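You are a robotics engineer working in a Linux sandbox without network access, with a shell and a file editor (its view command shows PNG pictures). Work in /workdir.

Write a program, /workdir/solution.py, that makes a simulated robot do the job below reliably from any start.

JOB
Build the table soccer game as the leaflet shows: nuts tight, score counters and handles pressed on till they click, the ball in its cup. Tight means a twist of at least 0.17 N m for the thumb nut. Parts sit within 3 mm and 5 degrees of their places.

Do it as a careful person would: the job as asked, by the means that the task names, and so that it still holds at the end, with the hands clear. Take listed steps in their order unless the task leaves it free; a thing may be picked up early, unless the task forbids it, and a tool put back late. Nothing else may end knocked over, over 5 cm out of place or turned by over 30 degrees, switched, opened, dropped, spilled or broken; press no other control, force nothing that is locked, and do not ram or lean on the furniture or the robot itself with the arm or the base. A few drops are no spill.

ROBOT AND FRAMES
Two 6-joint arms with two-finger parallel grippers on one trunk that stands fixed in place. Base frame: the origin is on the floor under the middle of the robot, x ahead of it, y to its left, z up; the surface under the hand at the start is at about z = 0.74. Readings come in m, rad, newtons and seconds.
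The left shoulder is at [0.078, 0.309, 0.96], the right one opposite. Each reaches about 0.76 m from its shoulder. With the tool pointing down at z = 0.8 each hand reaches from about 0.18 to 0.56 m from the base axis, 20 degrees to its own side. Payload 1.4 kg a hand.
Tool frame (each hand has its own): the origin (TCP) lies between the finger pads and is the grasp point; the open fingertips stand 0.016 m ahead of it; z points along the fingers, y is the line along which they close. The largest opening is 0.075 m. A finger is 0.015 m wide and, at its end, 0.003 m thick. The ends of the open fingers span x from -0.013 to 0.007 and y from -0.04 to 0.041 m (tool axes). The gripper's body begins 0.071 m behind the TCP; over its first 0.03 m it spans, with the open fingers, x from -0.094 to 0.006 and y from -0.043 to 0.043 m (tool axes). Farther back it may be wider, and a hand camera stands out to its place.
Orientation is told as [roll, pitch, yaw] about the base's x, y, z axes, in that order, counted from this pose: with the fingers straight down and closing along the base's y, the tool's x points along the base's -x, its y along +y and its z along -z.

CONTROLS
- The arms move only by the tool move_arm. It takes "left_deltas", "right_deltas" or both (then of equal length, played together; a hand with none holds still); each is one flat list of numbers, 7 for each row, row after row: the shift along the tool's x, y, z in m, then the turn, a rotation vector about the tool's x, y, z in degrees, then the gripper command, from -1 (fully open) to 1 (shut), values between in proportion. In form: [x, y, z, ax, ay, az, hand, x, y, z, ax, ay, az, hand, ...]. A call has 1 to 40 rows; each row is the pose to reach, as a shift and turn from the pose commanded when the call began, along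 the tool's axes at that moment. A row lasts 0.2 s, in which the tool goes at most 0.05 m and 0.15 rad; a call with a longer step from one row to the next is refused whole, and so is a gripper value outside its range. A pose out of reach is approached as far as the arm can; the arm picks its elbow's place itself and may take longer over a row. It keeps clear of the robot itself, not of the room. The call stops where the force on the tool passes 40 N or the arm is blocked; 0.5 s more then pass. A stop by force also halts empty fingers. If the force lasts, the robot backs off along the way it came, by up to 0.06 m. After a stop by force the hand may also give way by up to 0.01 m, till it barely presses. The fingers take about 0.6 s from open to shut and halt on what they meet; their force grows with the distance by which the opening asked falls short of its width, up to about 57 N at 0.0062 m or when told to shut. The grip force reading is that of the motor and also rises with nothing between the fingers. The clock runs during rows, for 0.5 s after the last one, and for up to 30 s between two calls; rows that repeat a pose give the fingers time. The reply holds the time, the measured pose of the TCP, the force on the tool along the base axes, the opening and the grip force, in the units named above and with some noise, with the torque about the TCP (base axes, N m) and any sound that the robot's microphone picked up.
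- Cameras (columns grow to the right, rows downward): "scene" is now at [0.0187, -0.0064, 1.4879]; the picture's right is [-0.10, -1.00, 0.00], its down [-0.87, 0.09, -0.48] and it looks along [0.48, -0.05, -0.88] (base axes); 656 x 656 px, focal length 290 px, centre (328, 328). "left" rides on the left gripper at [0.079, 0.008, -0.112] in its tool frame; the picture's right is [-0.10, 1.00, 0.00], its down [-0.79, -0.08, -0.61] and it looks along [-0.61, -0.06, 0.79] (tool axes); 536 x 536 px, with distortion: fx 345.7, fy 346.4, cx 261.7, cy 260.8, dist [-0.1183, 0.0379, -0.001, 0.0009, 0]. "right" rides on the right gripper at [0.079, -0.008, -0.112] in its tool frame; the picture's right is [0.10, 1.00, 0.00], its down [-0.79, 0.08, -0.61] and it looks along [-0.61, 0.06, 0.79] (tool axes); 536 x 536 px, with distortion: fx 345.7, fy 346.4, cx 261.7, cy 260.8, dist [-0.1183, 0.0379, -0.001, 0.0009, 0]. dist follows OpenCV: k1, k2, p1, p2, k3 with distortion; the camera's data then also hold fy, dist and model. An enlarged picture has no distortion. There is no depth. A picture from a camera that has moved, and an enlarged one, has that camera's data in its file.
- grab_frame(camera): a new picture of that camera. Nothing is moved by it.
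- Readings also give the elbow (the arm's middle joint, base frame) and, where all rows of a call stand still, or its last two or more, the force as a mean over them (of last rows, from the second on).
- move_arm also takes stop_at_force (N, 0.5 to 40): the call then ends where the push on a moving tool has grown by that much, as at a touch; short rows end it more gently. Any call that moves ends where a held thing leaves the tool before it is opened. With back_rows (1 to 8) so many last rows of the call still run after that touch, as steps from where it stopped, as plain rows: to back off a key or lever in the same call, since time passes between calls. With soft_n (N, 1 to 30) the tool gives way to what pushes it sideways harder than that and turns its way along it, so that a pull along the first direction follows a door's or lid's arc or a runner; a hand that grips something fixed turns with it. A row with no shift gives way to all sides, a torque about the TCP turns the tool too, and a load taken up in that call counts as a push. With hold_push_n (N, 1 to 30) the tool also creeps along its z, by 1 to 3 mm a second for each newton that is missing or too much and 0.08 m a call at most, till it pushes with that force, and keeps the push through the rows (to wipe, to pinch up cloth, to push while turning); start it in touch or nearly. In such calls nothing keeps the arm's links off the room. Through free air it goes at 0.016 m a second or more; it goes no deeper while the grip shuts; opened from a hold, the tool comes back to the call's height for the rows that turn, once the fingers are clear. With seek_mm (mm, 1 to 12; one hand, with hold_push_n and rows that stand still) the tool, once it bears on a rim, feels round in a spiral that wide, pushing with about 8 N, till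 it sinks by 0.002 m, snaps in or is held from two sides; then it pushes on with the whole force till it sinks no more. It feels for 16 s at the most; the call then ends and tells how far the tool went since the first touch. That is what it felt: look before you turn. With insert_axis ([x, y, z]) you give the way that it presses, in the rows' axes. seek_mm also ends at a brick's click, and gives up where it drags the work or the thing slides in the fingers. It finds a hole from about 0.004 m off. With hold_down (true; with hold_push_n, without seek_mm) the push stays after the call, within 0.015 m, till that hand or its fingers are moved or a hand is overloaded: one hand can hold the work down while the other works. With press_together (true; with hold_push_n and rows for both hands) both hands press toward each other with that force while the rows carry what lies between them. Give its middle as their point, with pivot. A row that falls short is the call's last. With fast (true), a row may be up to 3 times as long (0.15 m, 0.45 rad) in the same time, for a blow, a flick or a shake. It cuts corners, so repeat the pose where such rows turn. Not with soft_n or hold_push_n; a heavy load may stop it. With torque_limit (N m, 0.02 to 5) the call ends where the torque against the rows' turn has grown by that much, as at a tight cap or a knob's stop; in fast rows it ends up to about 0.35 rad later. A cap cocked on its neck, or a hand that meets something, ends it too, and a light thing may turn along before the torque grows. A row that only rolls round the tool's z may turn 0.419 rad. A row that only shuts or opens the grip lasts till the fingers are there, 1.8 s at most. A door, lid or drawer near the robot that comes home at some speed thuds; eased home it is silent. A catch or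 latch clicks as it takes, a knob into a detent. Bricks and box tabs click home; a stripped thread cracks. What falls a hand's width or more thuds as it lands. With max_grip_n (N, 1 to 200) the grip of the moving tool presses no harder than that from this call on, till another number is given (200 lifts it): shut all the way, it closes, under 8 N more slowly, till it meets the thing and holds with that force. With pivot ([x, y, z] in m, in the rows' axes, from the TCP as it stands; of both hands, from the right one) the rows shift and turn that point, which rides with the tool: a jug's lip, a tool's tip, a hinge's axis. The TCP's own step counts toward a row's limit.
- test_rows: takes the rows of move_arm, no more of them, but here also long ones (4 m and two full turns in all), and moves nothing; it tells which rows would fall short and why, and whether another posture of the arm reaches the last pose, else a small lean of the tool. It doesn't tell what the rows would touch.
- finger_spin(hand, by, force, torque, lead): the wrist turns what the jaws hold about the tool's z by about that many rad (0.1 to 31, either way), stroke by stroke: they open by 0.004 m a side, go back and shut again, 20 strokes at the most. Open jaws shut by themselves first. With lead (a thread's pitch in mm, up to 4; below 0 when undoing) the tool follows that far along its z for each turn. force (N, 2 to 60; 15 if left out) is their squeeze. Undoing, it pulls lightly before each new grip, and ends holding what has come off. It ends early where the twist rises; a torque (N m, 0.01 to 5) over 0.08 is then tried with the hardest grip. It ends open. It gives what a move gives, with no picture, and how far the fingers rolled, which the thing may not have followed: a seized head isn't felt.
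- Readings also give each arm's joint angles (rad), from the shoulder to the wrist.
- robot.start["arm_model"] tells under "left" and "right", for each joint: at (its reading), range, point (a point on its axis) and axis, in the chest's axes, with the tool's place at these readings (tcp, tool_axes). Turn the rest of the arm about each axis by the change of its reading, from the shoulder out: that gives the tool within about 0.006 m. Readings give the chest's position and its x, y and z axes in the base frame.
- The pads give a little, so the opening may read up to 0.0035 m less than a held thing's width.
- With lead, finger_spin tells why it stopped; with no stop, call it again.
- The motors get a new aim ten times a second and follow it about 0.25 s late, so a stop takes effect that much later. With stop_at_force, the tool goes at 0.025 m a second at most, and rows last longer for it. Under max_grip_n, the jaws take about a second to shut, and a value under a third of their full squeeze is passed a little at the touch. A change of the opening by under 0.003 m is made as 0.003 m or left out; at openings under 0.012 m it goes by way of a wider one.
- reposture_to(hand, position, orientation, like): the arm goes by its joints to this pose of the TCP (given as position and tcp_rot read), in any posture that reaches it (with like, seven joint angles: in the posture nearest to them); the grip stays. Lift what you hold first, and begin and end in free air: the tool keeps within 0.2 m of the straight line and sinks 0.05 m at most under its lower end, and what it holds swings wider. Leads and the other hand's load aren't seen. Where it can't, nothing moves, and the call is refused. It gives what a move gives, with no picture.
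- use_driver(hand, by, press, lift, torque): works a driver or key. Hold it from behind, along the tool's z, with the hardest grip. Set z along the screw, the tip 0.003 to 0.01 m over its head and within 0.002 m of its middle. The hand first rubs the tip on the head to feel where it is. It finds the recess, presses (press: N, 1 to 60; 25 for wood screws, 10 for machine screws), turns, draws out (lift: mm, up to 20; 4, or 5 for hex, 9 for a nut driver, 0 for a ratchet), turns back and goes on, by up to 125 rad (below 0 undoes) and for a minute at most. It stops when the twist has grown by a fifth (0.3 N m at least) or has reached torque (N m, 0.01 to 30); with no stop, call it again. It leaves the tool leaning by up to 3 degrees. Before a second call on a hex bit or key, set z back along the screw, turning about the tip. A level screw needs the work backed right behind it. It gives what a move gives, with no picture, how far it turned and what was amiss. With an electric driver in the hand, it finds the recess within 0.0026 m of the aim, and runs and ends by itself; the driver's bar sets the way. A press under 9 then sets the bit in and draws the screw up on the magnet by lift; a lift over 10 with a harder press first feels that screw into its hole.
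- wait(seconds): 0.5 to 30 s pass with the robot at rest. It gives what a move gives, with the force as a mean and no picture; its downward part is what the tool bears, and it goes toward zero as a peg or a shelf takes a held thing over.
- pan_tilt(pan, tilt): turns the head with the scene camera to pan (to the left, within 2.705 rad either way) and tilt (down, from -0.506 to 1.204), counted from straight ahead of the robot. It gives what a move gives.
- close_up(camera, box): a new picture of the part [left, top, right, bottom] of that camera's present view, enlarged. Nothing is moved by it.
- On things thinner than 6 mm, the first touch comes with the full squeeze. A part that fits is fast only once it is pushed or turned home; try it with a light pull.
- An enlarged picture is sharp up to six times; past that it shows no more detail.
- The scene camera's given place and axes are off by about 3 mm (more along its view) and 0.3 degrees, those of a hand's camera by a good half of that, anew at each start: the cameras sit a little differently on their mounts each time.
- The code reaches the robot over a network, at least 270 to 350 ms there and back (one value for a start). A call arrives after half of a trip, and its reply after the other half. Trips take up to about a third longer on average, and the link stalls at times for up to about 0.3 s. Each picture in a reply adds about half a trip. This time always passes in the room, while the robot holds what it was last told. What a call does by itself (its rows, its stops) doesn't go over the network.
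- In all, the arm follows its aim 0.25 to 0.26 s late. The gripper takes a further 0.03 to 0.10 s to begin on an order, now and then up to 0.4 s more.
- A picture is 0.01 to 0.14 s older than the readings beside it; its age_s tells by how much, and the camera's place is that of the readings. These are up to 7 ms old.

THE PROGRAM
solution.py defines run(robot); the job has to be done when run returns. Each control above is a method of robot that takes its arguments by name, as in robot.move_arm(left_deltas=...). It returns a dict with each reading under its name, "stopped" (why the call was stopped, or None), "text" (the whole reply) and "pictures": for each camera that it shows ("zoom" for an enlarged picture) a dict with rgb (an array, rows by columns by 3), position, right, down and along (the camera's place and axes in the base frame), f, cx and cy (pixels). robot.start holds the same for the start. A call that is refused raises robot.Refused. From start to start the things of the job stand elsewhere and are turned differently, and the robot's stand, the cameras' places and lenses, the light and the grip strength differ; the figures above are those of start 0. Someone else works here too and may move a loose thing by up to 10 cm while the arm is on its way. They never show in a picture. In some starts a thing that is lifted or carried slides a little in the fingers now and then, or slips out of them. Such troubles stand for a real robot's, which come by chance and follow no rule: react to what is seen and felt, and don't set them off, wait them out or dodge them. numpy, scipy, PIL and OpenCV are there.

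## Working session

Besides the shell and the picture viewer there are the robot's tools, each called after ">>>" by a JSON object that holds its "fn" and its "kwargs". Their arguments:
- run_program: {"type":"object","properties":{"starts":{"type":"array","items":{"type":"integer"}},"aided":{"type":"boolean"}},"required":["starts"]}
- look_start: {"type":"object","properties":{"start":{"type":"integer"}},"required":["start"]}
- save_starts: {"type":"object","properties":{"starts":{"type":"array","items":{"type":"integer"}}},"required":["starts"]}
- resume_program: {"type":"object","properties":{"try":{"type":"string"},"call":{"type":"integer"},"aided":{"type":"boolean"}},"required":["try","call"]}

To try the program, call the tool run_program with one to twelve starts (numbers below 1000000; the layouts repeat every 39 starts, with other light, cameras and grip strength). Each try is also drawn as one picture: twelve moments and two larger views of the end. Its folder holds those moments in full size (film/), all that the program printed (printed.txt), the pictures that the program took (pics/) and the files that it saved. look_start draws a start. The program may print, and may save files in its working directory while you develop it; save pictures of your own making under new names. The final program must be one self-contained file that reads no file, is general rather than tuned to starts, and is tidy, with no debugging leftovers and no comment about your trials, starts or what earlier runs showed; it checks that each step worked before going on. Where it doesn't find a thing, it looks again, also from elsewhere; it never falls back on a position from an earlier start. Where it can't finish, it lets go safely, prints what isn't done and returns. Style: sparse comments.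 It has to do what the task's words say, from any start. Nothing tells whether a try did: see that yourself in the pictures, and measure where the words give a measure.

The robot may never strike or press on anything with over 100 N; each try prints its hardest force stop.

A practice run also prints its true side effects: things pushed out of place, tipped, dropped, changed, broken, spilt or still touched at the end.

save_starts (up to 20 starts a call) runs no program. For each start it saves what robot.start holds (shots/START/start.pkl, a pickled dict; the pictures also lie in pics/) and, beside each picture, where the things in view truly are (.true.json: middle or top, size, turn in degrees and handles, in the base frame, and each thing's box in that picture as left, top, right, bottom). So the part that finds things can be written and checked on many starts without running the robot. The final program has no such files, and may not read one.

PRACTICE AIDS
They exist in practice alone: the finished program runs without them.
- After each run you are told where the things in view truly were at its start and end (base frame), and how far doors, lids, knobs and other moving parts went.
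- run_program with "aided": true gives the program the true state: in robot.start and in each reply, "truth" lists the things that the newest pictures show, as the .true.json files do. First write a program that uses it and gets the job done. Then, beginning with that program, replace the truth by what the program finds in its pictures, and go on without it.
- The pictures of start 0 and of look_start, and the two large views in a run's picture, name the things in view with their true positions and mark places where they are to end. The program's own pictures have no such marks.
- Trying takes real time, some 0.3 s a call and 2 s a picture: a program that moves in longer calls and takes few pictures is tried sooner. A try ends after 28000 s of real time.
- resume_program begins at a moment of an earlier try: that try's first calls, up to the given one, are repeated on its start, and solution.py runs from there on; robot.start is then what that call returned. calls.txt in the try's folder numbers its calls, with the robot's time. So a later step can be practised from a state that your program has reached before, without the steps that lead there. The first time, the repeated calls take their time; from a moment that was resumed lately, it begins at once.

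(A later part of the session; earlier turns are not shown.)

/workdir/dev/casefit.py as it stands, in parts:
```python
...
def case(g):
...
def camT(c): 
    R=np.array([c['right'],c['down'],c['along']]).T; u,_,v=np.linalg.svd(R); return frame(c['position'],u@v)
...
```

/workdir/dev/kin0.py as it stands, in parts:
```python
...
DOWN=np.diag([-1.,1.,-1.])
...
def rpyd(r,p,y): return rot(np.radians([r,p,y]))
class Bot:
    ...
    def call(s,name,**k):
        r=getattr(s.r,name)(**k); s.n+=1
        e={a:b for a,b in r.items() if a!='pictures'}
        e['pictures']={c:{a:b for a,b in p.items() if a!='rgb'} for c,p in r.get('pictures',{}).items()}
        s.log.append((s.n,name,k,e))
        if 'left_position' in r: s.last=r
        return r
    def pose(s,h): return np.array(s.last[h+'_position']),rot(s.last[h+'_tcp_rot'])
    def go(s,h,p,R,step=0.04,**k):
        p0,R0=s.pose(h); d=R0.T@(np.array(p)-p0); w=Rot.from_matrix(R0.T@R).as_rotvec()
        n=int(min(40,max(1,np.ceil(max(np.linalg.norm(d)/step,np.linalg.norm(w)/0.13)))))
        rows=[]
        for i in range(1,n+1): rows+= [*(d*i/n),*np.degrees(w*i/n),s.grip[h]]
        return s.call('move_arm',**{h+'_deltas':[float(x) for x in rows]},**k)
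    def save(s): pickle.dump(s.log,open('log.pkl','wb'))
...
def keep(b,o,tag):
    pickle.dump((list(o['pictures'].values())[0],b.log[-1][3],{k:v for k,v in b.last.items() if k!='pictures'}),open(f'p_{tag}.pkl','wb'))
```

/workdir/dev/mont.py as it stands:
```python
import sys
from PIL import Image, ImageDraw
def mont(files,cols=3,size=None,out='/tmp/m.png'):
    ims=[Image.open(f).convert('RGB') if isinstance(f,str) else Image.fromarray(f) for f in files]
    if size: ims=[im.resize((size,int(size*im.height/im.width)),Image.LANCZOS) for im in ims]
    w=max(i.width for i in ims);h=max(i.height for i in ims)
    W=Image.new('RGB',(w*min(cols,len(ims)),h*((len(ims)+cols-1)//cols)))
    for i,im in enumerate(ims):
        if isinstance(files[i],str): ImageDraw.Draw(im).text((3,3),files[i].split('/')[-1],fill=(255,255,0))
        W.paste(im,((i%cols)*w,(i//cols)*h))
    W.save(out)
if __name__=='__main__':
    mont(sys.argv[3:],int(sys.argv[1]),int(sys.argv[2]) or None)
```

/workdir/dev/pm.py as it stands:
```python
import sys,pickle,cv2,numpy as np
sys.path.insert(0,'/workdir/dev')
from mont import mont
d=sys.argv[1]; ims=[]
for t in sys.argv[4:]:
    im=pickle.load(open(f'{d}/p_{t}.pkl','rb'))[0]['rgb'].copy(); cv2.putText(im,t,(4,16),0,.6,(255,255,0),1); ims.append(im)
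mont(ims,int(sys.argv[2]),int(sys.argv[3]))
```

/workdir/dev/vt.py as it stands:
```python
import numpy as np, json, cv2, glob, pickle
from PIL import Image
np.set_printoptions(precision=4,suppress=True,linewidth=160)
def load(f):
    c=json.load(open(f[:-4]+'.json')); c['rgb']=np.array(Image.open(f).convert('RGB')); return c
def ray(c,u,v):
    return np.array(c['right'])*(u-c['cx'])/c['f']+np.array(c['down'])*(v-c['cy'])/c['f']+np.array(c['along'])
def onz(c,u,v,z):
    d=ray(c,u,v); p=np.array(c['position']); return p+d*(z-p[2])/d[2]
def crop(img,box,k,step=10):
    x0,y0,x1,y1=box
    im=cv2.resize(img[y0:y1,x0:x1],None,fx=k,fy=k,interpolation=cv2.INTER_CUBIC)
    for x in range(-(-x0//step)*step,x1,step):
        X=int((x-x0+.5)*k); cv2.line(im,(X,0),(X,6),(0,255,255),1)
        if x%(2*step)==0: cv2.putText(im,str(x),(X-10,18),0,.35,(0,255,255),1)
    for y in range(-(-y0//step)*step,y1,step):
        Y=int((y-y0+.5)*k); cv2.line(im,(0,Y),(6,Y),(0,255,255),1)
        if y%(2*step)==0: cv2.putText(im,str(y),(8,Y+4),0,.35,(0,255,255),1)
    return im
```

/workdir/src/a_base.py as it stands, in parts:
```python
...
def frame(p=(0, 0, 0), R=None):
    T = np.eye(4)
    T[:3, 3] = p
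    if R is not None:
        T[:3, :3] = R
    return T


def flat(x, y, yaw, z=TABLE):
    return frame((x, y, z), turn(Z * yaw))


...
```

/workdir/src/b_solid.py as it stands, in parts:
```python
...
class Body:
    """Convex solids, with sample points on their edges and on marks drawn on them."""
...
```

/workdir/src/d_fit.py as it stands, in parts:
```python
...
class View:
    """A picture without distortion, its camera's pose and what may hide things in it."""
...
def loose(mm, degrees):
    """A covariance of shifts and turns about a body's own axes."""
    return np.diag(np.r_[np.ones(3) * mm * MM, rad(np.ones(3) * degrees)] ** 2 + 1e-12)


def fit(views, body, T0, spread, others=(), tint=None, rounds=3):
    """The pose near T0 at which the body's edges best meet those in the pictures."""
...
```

View /tmp/m2.png

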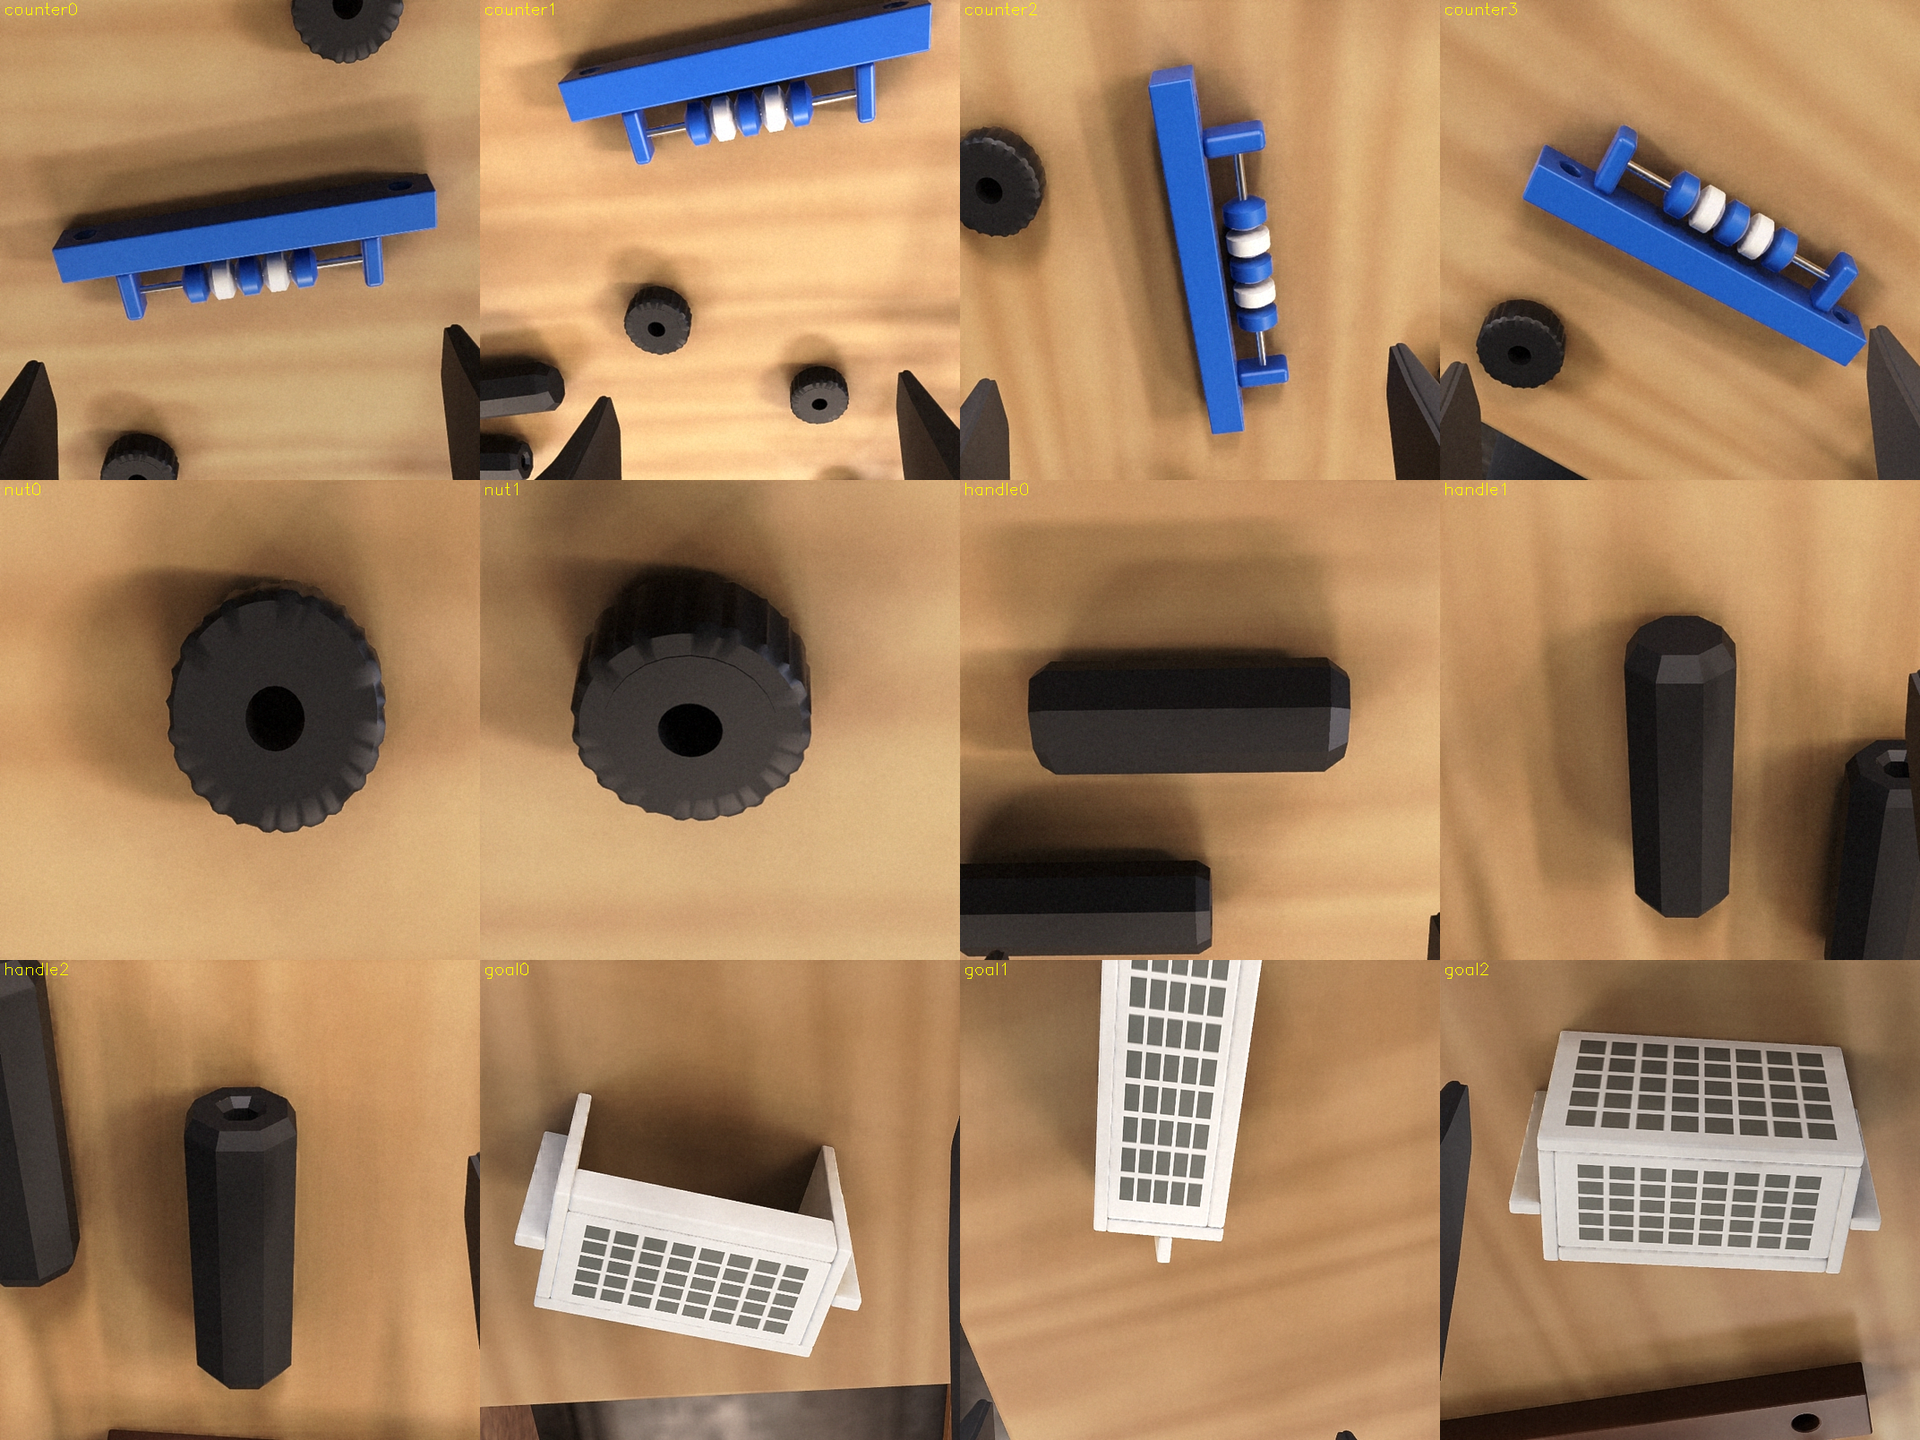

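View /tmp/m.png

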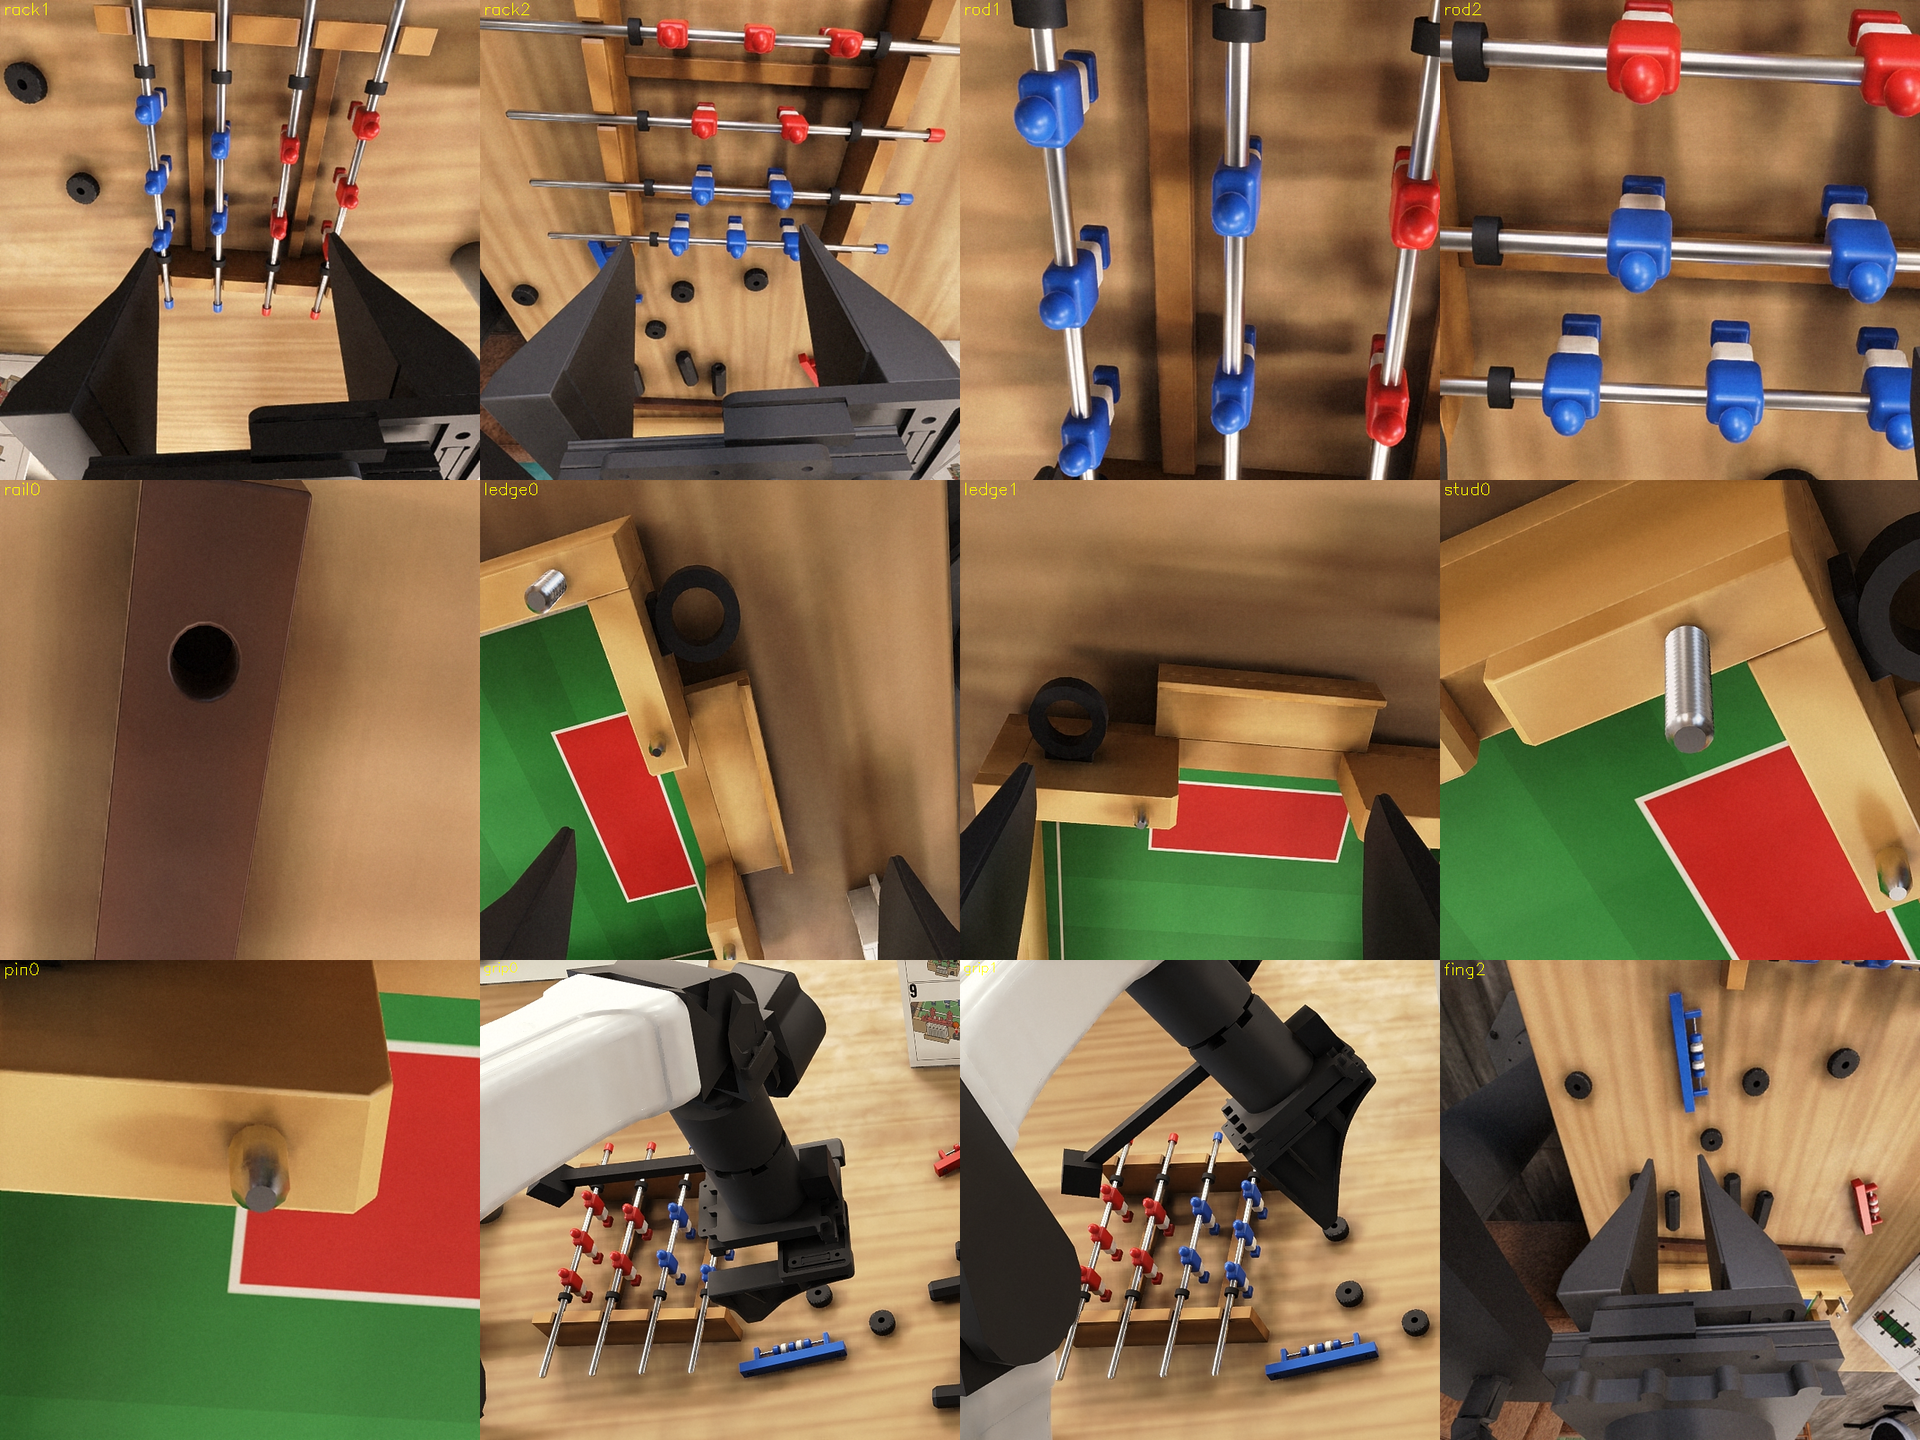

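```bash
cd /workdir
cat > dev/e3.py <<'E'
def ik(h,p,R):
    W=p-R@[0.0443,0,0.1664]; base=np.array([0.06,0.3 if h=='left' else -0.3,0.96]); d=W-base
    a=np.arctan2(d[1],d[0]); M=Rot.from_euler('z',-a).as_matrix()@R@DOWN
    pt,b,c=Rot.from_matrix(M).as_euler('YXZ')
    r=np.hypot(d[0],d[1])-0.02+0.0738*np.sin(pt); z=d[2]+0.0738*np.cos(pt); D=np.hypot(r,z)
    k=(D*D-.264**2-.2522**2)/(2*.264*.2522)
    if abs(k)>0.96: return None
    e=np.arccos(k); q2=np.arctan2(r,z)-np.arctan2(.2522*np.sin(e),.264+.2522*np.cos(e)); q3=e+.24; q4=np.pi+pt-q2-q3
    if abs(q4)>1.48 or abs(b)>1.4 or abs(c)>1.95 or q3>2.9: return None
    return a,q2,q3,q4,b,c
def run(robot):
    b=Bot(robot); rng=np.random.default_rng(3)
    C=np.array([t for t in robot.start['truth'] if 'case' in t['name']][0]['centre']); C[2]=0.76
    for h in ('right','left'):
        s=1 if h=='left' else -1
        o='left' if h=='right' else 'right'
        b.go(o,(0.27,-s*0.47,1.0),rpyd(0,0,0))
        n=0; prev=0
        while n<16:
            yaw=np.clip(prev+rng.uniform(-70,70),-120,120); R=rpyd(rng.uniform(-20,20),rng.uniform(-25,15),0); R=Rot.from_euler('z',yaw,degrees=True).as_matrix()@R
            look=R@np.array([-0.45,0,0.89]); d=rng.uniform(0.2,0.42)
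            cam=C+[rng.uniform(-.08,.05),rng.uniform(-.04,.04),0]-look*d; p=cam-R@[0.079,0,-0.112]
            if p[2]<0.88 or cam[2]<0.92 or p[0]>0.56 or ik(h,p,R) is None: continue
            prev=yaw
            b.go(h,p,R); n+=1
            keep(b,b.call('close_up',camera=h,box=[68,0,468,400]),f'{h}{n:02d}a')
            if n%4==0:
                for k,(dp,dr) in enumerate((([0,.015,0],[0,0,4]),([0,-.015,0],[0,0,-4]),([.015,0,.015],[4,0,0]),([-.015,0,-.015],[-4,0,0]))):
                    p0,R0=b.pose(h)
                    b.call('move_arm',**{h+'_deltas':[*dp,*dr,-1,*dp,*dr,-1,0,0,0,0,0,0,-1]})
                    keep(b,b.call('close_up',camera=h,box=[68,0,468,400]),f'{h}{n:02d}'+'bcde'[k])
    b.save()
E
cat dev/kin0.py dev/e3.py > solution.py
```

```text
(no output)
```

>>> {"fn": "run_program", "kwargs": {"starts": [1,2,3,4], "aided": true}}

```text
start 1: the program ran to its end; ended at 140 s after 130 calls; force stops 0; side effects: none; picture: runs/006_start1/film.png
truly, at the start (base frame, m): soccer game case middle [0.501, -0.101, 0.781], turned -88.0 degrees; red defense rod middle [0.441, 0.47, 0.776], turned -137.0 degrees; blue attack rod middle [0.466, 0.383, 0.776], turned -138.0 degrees; red attack rod middle [0.428, 0.513, 0.776], turned -138.0 degrees; blue defense rod middle [0.453, 0.427, 0.776], turned -137.0 degrees; goal middle [0.304, -0.313, 0.76], turned -34.0 degrees; side rail middle [0.441, 0.275, 0.746], turned -90.0 degrees; goal middle [0.393, -0.292, 0.76], turned -99.0 degrees; side rail middle [0.471, -0.404, 0.746], turned 102.0 degrees; small ball middle [0.279, -0.142, 0.751], turned 128.0 degrees; rod handle middle [0.297, 0.061, 0.75], turned 164.0 degrees; thumb nut middle [0.288, 0.146, 0.746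], turned 56.0 degrees; rod handle middle [0.375, 0.158, 0.75], turned -6.0 degrees; thumb nut middle [0.527, 0.2, 0.746], turned 167.0 degrees; rod handle middle [0.444, 0.108, 0.75], turned -162.0 degrees; thumb nut middle [0.648, 0.205, 0.746], turned -88.0 degrees
truly, at the end (base frame, m): soccer game case middle [0.501, -0.101, 0.781], turned -88.0 degrees; red defense rod middle [0.441, 0.47, 0.776], turned -137.0 degrees; blue attack rod middle [0.466, 0.383, 0.776], turned -138.0 degrees; red attack rod middle [0.428, 0.513, 0.776], turned -138.0 degrees; blue defense rod middle [0.453, 0.427, 0.776], turned -137.0 degrees; goal middle [0.304, -0.313, 0.76], turned -34.0 degrees; side rail middle [0.441, 0.275, 0.746], turned -90.0 degrees; goal middle [0.393, -0.292, 0.76], turned -99.0 degrees; side rail middle [0.471, -0.404, 0.746], turned 102.0 degrees; small ball middle [0.279, -0.142, 0.751], turned 128.0 degrees; rod handle middle [0.375, 0.158, 0.75], turned -6.0 degrees; thumb nut middle [0.527, 0.2, 0.746], turned 167.0 degrees; rod handle middle [0.444, 0.108, 0.75], turned -162.0 degrees; rod handle middle [0.507, 0.062, 0.75], turned 20.0 degrees; thumb nut middle [0.432, 0.205, 0.746], turned 173.0 degrees; red score counter middle [0.626, 0.091, 0.747], turned -101.0 degrees

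start 2: the program ran to its end; ended at 141 s after 130 calls; force stops 0; side effects: none; picture: runs/006_start2/film.png
truly, at the start (base frame, m): soccer game case middle [0.467, -0.179, 0.781], turned -90.0 degrees; red defense rod middle [0.396, 0.439, 0.776], turned -93.0 degrees; blue attack rod middle [0.413, 0.351, 0.776], turned -97.0 degrees; red attack rod middle [0.387, 0.483, 0.776], turned -97.0 degrees; blue defense rod middle [0.405, 0.395, 0.776], turned -93.0 degrees; goal middle [0.264, -0.328, 0.76], turned -115.0 degrees; side rail middle [0.424, 0.279, 0.746], turned -89.0 degrees; goal middle [0.371, -0.344, 0.76], turned -129.0 degrees; side rail middle [0.444, -0.411, 0.746], turned -89.0 degrees; small ball middle [0.392, -0.478, 0.751], turned 94.0 degrees; rod handle middle [0.257, 0.063, 0.75], turned 153.0 degrees; thumb nut middle [0.314, 0.239, 0.746], turned -169.0 degrees; rod handle middle [0.333, 0.059, 0.75], turned 3.0 degrees; thumb nut middle [0.48, -0.023, 0.746], turned -174.0 degrees; rod handle middle [0.398, 0.073, 0.75], turned 176.0 degrees; thumb nut middle [0.427, 0.177, 0.746], turned -99.0 degrees
truly, at the end (base frame, m): soccer game case middle [0.467, -0.179, 0.781], turned -90.0 degrees; red defense rod middle [0.396, 0.439, 0.776], turned -93.0 degrees; blue attack rod middle [0.413, 0.351, 0.776], turned -97.0 degrees; red attack rod middle [0.387, 0.483, 0.776], turned -97.0 degrees; blue defense rod middle [0.405, 0.395, 0.776], turned -93.0 degrees; goal middle [0.264, -0.328, 0.76], turned -115.0 degrees; side rail middle [0.424, 0.279, 0.746], turned -89.0 degrees; goal middle [0.371, -0.344, 0.76], turned -129.0 degrees; side rail middle [0.444, -0.411, 0.746], turned -89.0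 degrees; small ball middle [0.392, -0.478, 0.751], turned 94.0 degrees; rod handle middle [0.257, 0.063, 0.75], turned 153.0 degrees; thumb nut middle [0.314, 0.239, 0.746], turned -169.0 degrees; rod handle middle [0.333, 0.059, 0.75], turned 3.0 degrees; thumb nut middle [0.48, -0.023, 0.746], turned -174.0 degrees; rod handle middle [0.398, 0.073, 0.75], turned 176.0 degrees; thumb nut middle [0.427, 0.177, 0.746], turned -99.0 degrees

start 3: the program ran to its end; ended at 149 s after 130 calls; force stops 0; side effects: none; picture: runs/006_start3/film.png
truly, at the start (base frame, m): soccer game case middle [0.517, -0.105, 0.781], turned -91.0 degrees; red defense rod middle [0.488, 0.501, 0.776], turned -95.0 degrees; blue attack rod middle [0.492, 0.411, 0.776], turned -101.0 degrees; red attack rod middle [0.486, 0.546, 0.776], turned -101.0 degrees; blue defense rod middle [0.49, 0.456, 0.776], turned -95.0 degrees; goal middle [0.56, -0.438, 0.76], turned -9.0 degrees; side rail middle [0.537, 0.335, 0.746], turned 86.0 degrees; goal middle [0.73, -0.227, 0.76], turned 98.0 degrees; side rail middle [0.504, -0.369, 0.746], turned -91.0 degrees; small ball middle [0.643, -0.251, 0.751], turned -67.0 degrees; rod handle middle [0.387, 0.149, 0.75], turned 156.0 degrees; thumb nut middle [0.674, 0.025, 0.746], turned 85.0 degrees; rod handle middle [0.45, 0.138, 0.75], turned -8.0 degrees; thumb nut middle [0.383, 0.031, 0.746], turned -43.0 degrees; rod handle middle [0.454, 0.043, 0.75], turned -158.0 degrees; thumb nut middle [0.554, 0.224, 0.746], turned 75.0 degrees
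truly, at the end (base frame, m): soccer game case middle [0.517, -0.105, 0.781], turned -91.0 degrees; red defense rod middle [0.488, 0.501, 0.776], turned -95.0 degrees; blue attack rod middle [0.492, 0.411, 0.776], turned -101.0 degrees; red attack rod middle [0.486, 0.546, 0.776], turned -101.0 degrees; blue defense rod middle [0.49, 0.456, 0.776], turned -95.0 degrees; goal middle [0.56, -0.438, 0.76], turned -9.0 degrees; side rail middle [0.537, 0.335, 0.746], turned 86.0 degrees; goal middle [0.73, -0.227, 0.76], turned 98.0 degrees; side rail middle [0.504, -0.369, 0.746], turned -91.0 degrees; small ball middle [0.643, -0.251, 0.751], turned -67.0 degrees; rod handle middle [0.387, 0.149, 0.75], turned 156.0 degrees; thumb nut middle [0.674, 0.025, 0.746], turned 85.0 degrees; rod handle middle [0.45, 0.138, 0.75], turned -8.0 degrees; thumb nut middle [0.383, 0.031, 0.746], turned -43.0 degrees; rod handle middle [0.454, 0.043, 0.75], turned -158.0 degrees; thumb nut middle [0.554, 0.224, 0.746], turned 75.0 degrees

start 4: the program ran to its end; ended at 146 s after 130 calls; force stops 0; side effects: none; picture: runs/006_start4/film.png
truly, at the start (base frame, m): soccer game case middle [0.428, -0.153, 0.781], turned -87.0 degrees; red defense rod middle [0.375, 0.437, 0.776], turned -95.0 degrees; blue attack rod middle [0.391, 0.348, 0.776], turned -99.0 degrees; red attack rod middle [0.368, 0.481, 0.776], turned -99.0 degrees; blue defense rod middle [0.383, 0.392, 0.776], turned -95.0 degrees; goal middle [0.6, -0.361, 0.76], turned 101.0 degrees; side rail middle [0.38, 0.276, 0.746], turned -94.0 degrees; goal middle [0.323, -0.348, 0.76], turned 72.0 degrees; side rail middle [0.402, -0.437, 0.746], turned -92.0 degrees; small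 ball middle [0.396, -0.316, 0.751], turned 168.0 degrees; rod handle middle [0.281, 0.093, 0.75], turned -157.0 degrees; thumb nut middle [0.443, 0.174, 0.746], turned -167.0 degrees; rod handle middle [0.354, 0.085, 0.75], turned 10.0 degrees; thumb nut middle [0.336, -0.001, 0.746], turned 105.0 degrees; rod handle middle [0.51, 0.118, 0.75], turned 169.0 degrees; thumb nut middle [0.645, -0.115, 0.746], turned 108.0 degrees
truly, at the end (base frame, m): soccer game case middle [0.428, -0.153, 0.781], turned -87.0 degrees; red defense rod middle [0.375, 0.437, 0.776], turned -95.0 degrees; blue attack rod middle [0.391, 0.348, 0.776], turned -99.0 degrees; red attack rod middle [0.368, 0.481, 0.776], turned -99.0 degrees; blue defense rod middle [0.383, 0.392, 0.776], turned -95.0 degrees; goal middle [0.6, -0.361, 0.76], turned 101.0 degrees; side rail middle [0.38, 0.276, 0.746], turned -94.0 degrees; goal middle [0.323, -0.348, 0.76], turned 72.0 degrees; side rail middle [0.402, -0.437, 0.746], turned -92.0 degrees; small ball middle [0.396, -0.316, 0.751], turned 168.0 degrees; rod handle middle [0.281, 0.093, 0.75], turned -157.0 degrees; thumb nut middle [0.443, 0.174, 0.746], turned -167.0 degrees; rod handle middle [0.354, 0.085, 0.75], turned 10.0 degrees; thumb nut middle [0.336, -0.001, 0.746], turned 105.0 degrees; rod handle middle [0.51, 0.118, 0.75], turned 169.0 degrees; thumb nut middle [0.645, -0.115, 0.746], turned 108.0 degrees
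```

```bash
cd /workdir; ls -ld --time-style=full-iso runs/*/printed.txt runs/*/solution.py | tail -8
```

```text
-rw-r--r-- 1 agent agent    0 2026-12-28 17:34:21.653110933 +0000 runs/006_start1/printed.txt
-rw-r--r-- 1 agent agent 3975 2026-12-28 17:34:21.346828506 +0000 runs/006_start1/solution.py
-rw-r--r-- 1 agent agent    0 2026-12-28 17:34:21.293624316 +0000 runs/006_start2/printed.txt
-rw-r--r-- 1 agent agent 3975 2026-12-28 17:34:20.882554089 +0000 runs/006_start2/solution.py
-rw-r--r-- 1 agent agent    0 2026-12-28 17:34:21.738673385 +0000 runs/006_start3/printed.txt
-rw-r--r-- 1 agent agent 3975 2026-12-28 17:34:21.450344431 +0000 runs/006_start3/solution.py
-rw-r--r-- 1 agent agent    0 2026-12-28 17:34:21.377677218 +0000 runs/006_start4/printed.txt
-rw-r--r-- 1 agent agent 3975 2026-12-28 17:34:21.029787169 +0000 runs/006_start4/solution.py
```

```bash
cd /workdir; cat > dev/kinfit0.py <<'E'
from casefit import *
exec(open('/workdir/src/d_fit.py').read())
import os
g=pickle.load(open('/tmp/cf.pkl','rb'))[0]
g.update(L=150,Li=138,Wi=83,H=54,H2=54,hf=10,a=132,b=76.7,r=24.4,bx=99.9,by=39.5,s1=34,s2=100,sw=3.8,sz=47,sx=131.6,sy=89,sr=2.9,sh=77.5,px=144,py=42,pr=2,ph=62,m=31,lx=175.5,lt=172.5,lh=17.5)
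B=case(g)
def fingers(w):
    S=[]
    for s in (1,-1):
        def ring(z,x0,x1,t): return [(x0,s*w/2,z),(x1,s*w/2,z),(x1,s*(w/2+t),z),(x0,s*(w/2+t),z)]
        S.append([ring(16,-6,0,3),ring(-71,-70,6,38)])
    S.append(box(-94,6,-60,60,-140,-66))
    return Body(S,step=8)
F=fingers(75)
def toolT(e,h): return frame(e[h+'_position'],Rotation.from_euler('xyz',e[h+'_tcp_rot']).as_matrix()@DOWN)
if __name__=='__main__':
  out={}
  for s in (1,2,3,4):
    t=[t for t in json.load(open(f'/workdir/shots/{s}/pics/000_scene.true.json'))['things'] if 'case' in t['name']][0]
    T0=flat(*t['centre'][:2],rad(t['yaw']+90)); rec=[]
    for f in sorted(glob.glob(f'/workdir/runs/006_start{s}/p_*.pkl')):
        c,e,last=pickle.load(open(f,'rb')); h='left' if 'left' in f else 'right'
        v=View(c,camT(c),[(F,toolT(last,h),0.003)])
        r=fit([v],B,T0,loose(8,2.5),rounds=4)
        if r.score<0.7: r=max([r,fit([v],B,r.pose,loose(8,2.5),rounds=4)],key=lambda r:r.score)
        d=gap(T0,r.pose)
        if f[-5]=='a' and s==1: print(os.path.basename(f),np.round(d[:3]*1000,1),np.round(np.degrees(d[3:]),2),round(r.score,2),round(r.count))
        rec.append(dict(h=h,tag=os.path.basename(f)[2:-4],cam=v.pose,tool=toolT(last,h),rel=inv(v.pose)@r.pose,score=r.score,count=r.count,spread=r.spread,T0=T0,q=last[h+'_joint angles'],F=last[h+'_contact_force'],M=last[h+'_ft_torque']))
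    out[s]=rec; print(s,np.round(np.sort([r['score'] for r in rec])[:8],2))
  pickle.dump(out,open('/tmp/kin.pkl','wb'))
E
cd dev; python3 kinfit0.py
```

```text
p_left01a.pkl [-1.1 24.1 -7.6] [ 3.33  3.03 -1.21] 0.85 743
p_left02a.pkl [-9.2 11.8 -6.9] [ 1.32  3.92 -1.09] 0.89 867
p_left03a.pkl [ -8.8  16.6 -21. ] [ 2.42  3.43 -1.36] 0.84 596
p_left04a.pkl [  5.   25.7 -14.1] [ 4.05  2.54 -1.06] 0.86 561
p_left05a.pkl [ -3.4  18.  -13.8] [ 2.56  3.48 -1.01] 0.84 832
p_left06a.pkl [ -0.2  17.7 -11.5] [ 3.09  3.03 -1.33] 0.83 724
p_left07a.pkl [ 2.8 20.7 -7.3] [ 3.28  3.4  -0.91] 0.85 892
p_left08a.pkl [-6.3 17.3 -6.1] [ 1.83  3.59 -0.97] 0.88 974
p_left09a.pkl [16.1 -9.  13.3] [ 0.15  1.01 -1.35] 0.77 607
p_left10a.pkl [ -6.3  13.2 -20.4] [ 2.16  3.63 -1.09] 0.81 661
p_left11a.pkl [ -0.1  21.6 -14.4] [ 3.44  3.03 -1.22] 0.84 687
p_left12a.pkl [ 0.1 14.2 -7.9] [ 2.14  3.6  -1.07] 0.86 763
p_left13a.pkl [ 0.4 15.5 -7.8] [ 2.32  3.44 -1.03] 0.88 861
p_left14a.pkl [-12.2  10.5 -13.4] [ 1.52  4.06 -1.09] 0.86 643
p_left15a.pkl [ 3.7 18.4 -6.9] [ 3.71  3.2  -0.91] 0.92 991
p_left16a.pkl [-10.2  31.  -18.7] [ 5.13  5.46 -0.94] 0.89 841
p_right01a.pkl [ 4.9  1.5 17.5] [ 4.1  -0.91 -4.24] 0.82 601
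p_right02a.pkl [ 6.9 -5.6 10.1] [ 1.1  -0.86 -4.98] 0.91 758
p_right03a.pkl [ 6.8  2.4 15.1] [ 3.22 -1.97 -4.59] 0.9 882
p_right04a.pkl [ 8.9  0.1 11.8] [ 1.79 -1.2  -4.87] 0.91 836
p_right05a.pkl [ 4.4  7.8 12.7] [ 3.35 -1.99 -4.64] 0.94 1170
p_right06a.pkl [10.9  3.9 10.7] [ 1.62 -1.17 -4.82] 0.87 924
p_right07a.pkl [ 4.4 -5.8  7. ] [ 0.16  0.47 -4.47] 0.91 767
p_right08a.pkl [ 4.9  2.5 11.8] [ 2.14 -2.17 -4.67] 0.97 880
p_right09a.pkl [11.6  2.4 15.1] [ 2.57 -1.16 -4.75] 0.87 889
p_right10a.pkl [ 6.8 -3.4 10.7] [ 1.5  -0.33 -4.76] 0.92 849
p_right11a.pkl [ 8.1 -0.7 12.2] [ 1.89 -0.62 -4.74] 0.91 825
p_right12a.pkl [ 9.8 -5.  11.7] [ 1.18 -1.1  -5.06] 0.88 689
p_right13a.pkl [11.7 -2.2 14.4] [ 1.97 -0.96 -4.64] 0.9 879
p_right14a.pkl [ 9.4  0.2 10.4] [ 1.27 -0.47 -4.79] 0.89 966
p_right15a.pkl [ 9.3  2.4 12.2] [ 1.51 -0.61 -4.54] 0.88 958
p_right16a.pkl [ 3.6 -1.6 11.2] [ 1.48 -1.88 -4.79] 0.94 841
1 [0.27 0.27 0.27 0.33 0.77 0.81 0.82 0.83]
2 [0.21 0.25 0.26 0.27 0.28 0.3  0.33 0.36]
3 [0.39 0.52 0.85 0.85 0.85 0.86 0.86 0.86]
4 [0.79 0.79 0.8  0.81 0.81 0.82 0.82 0.83]
```

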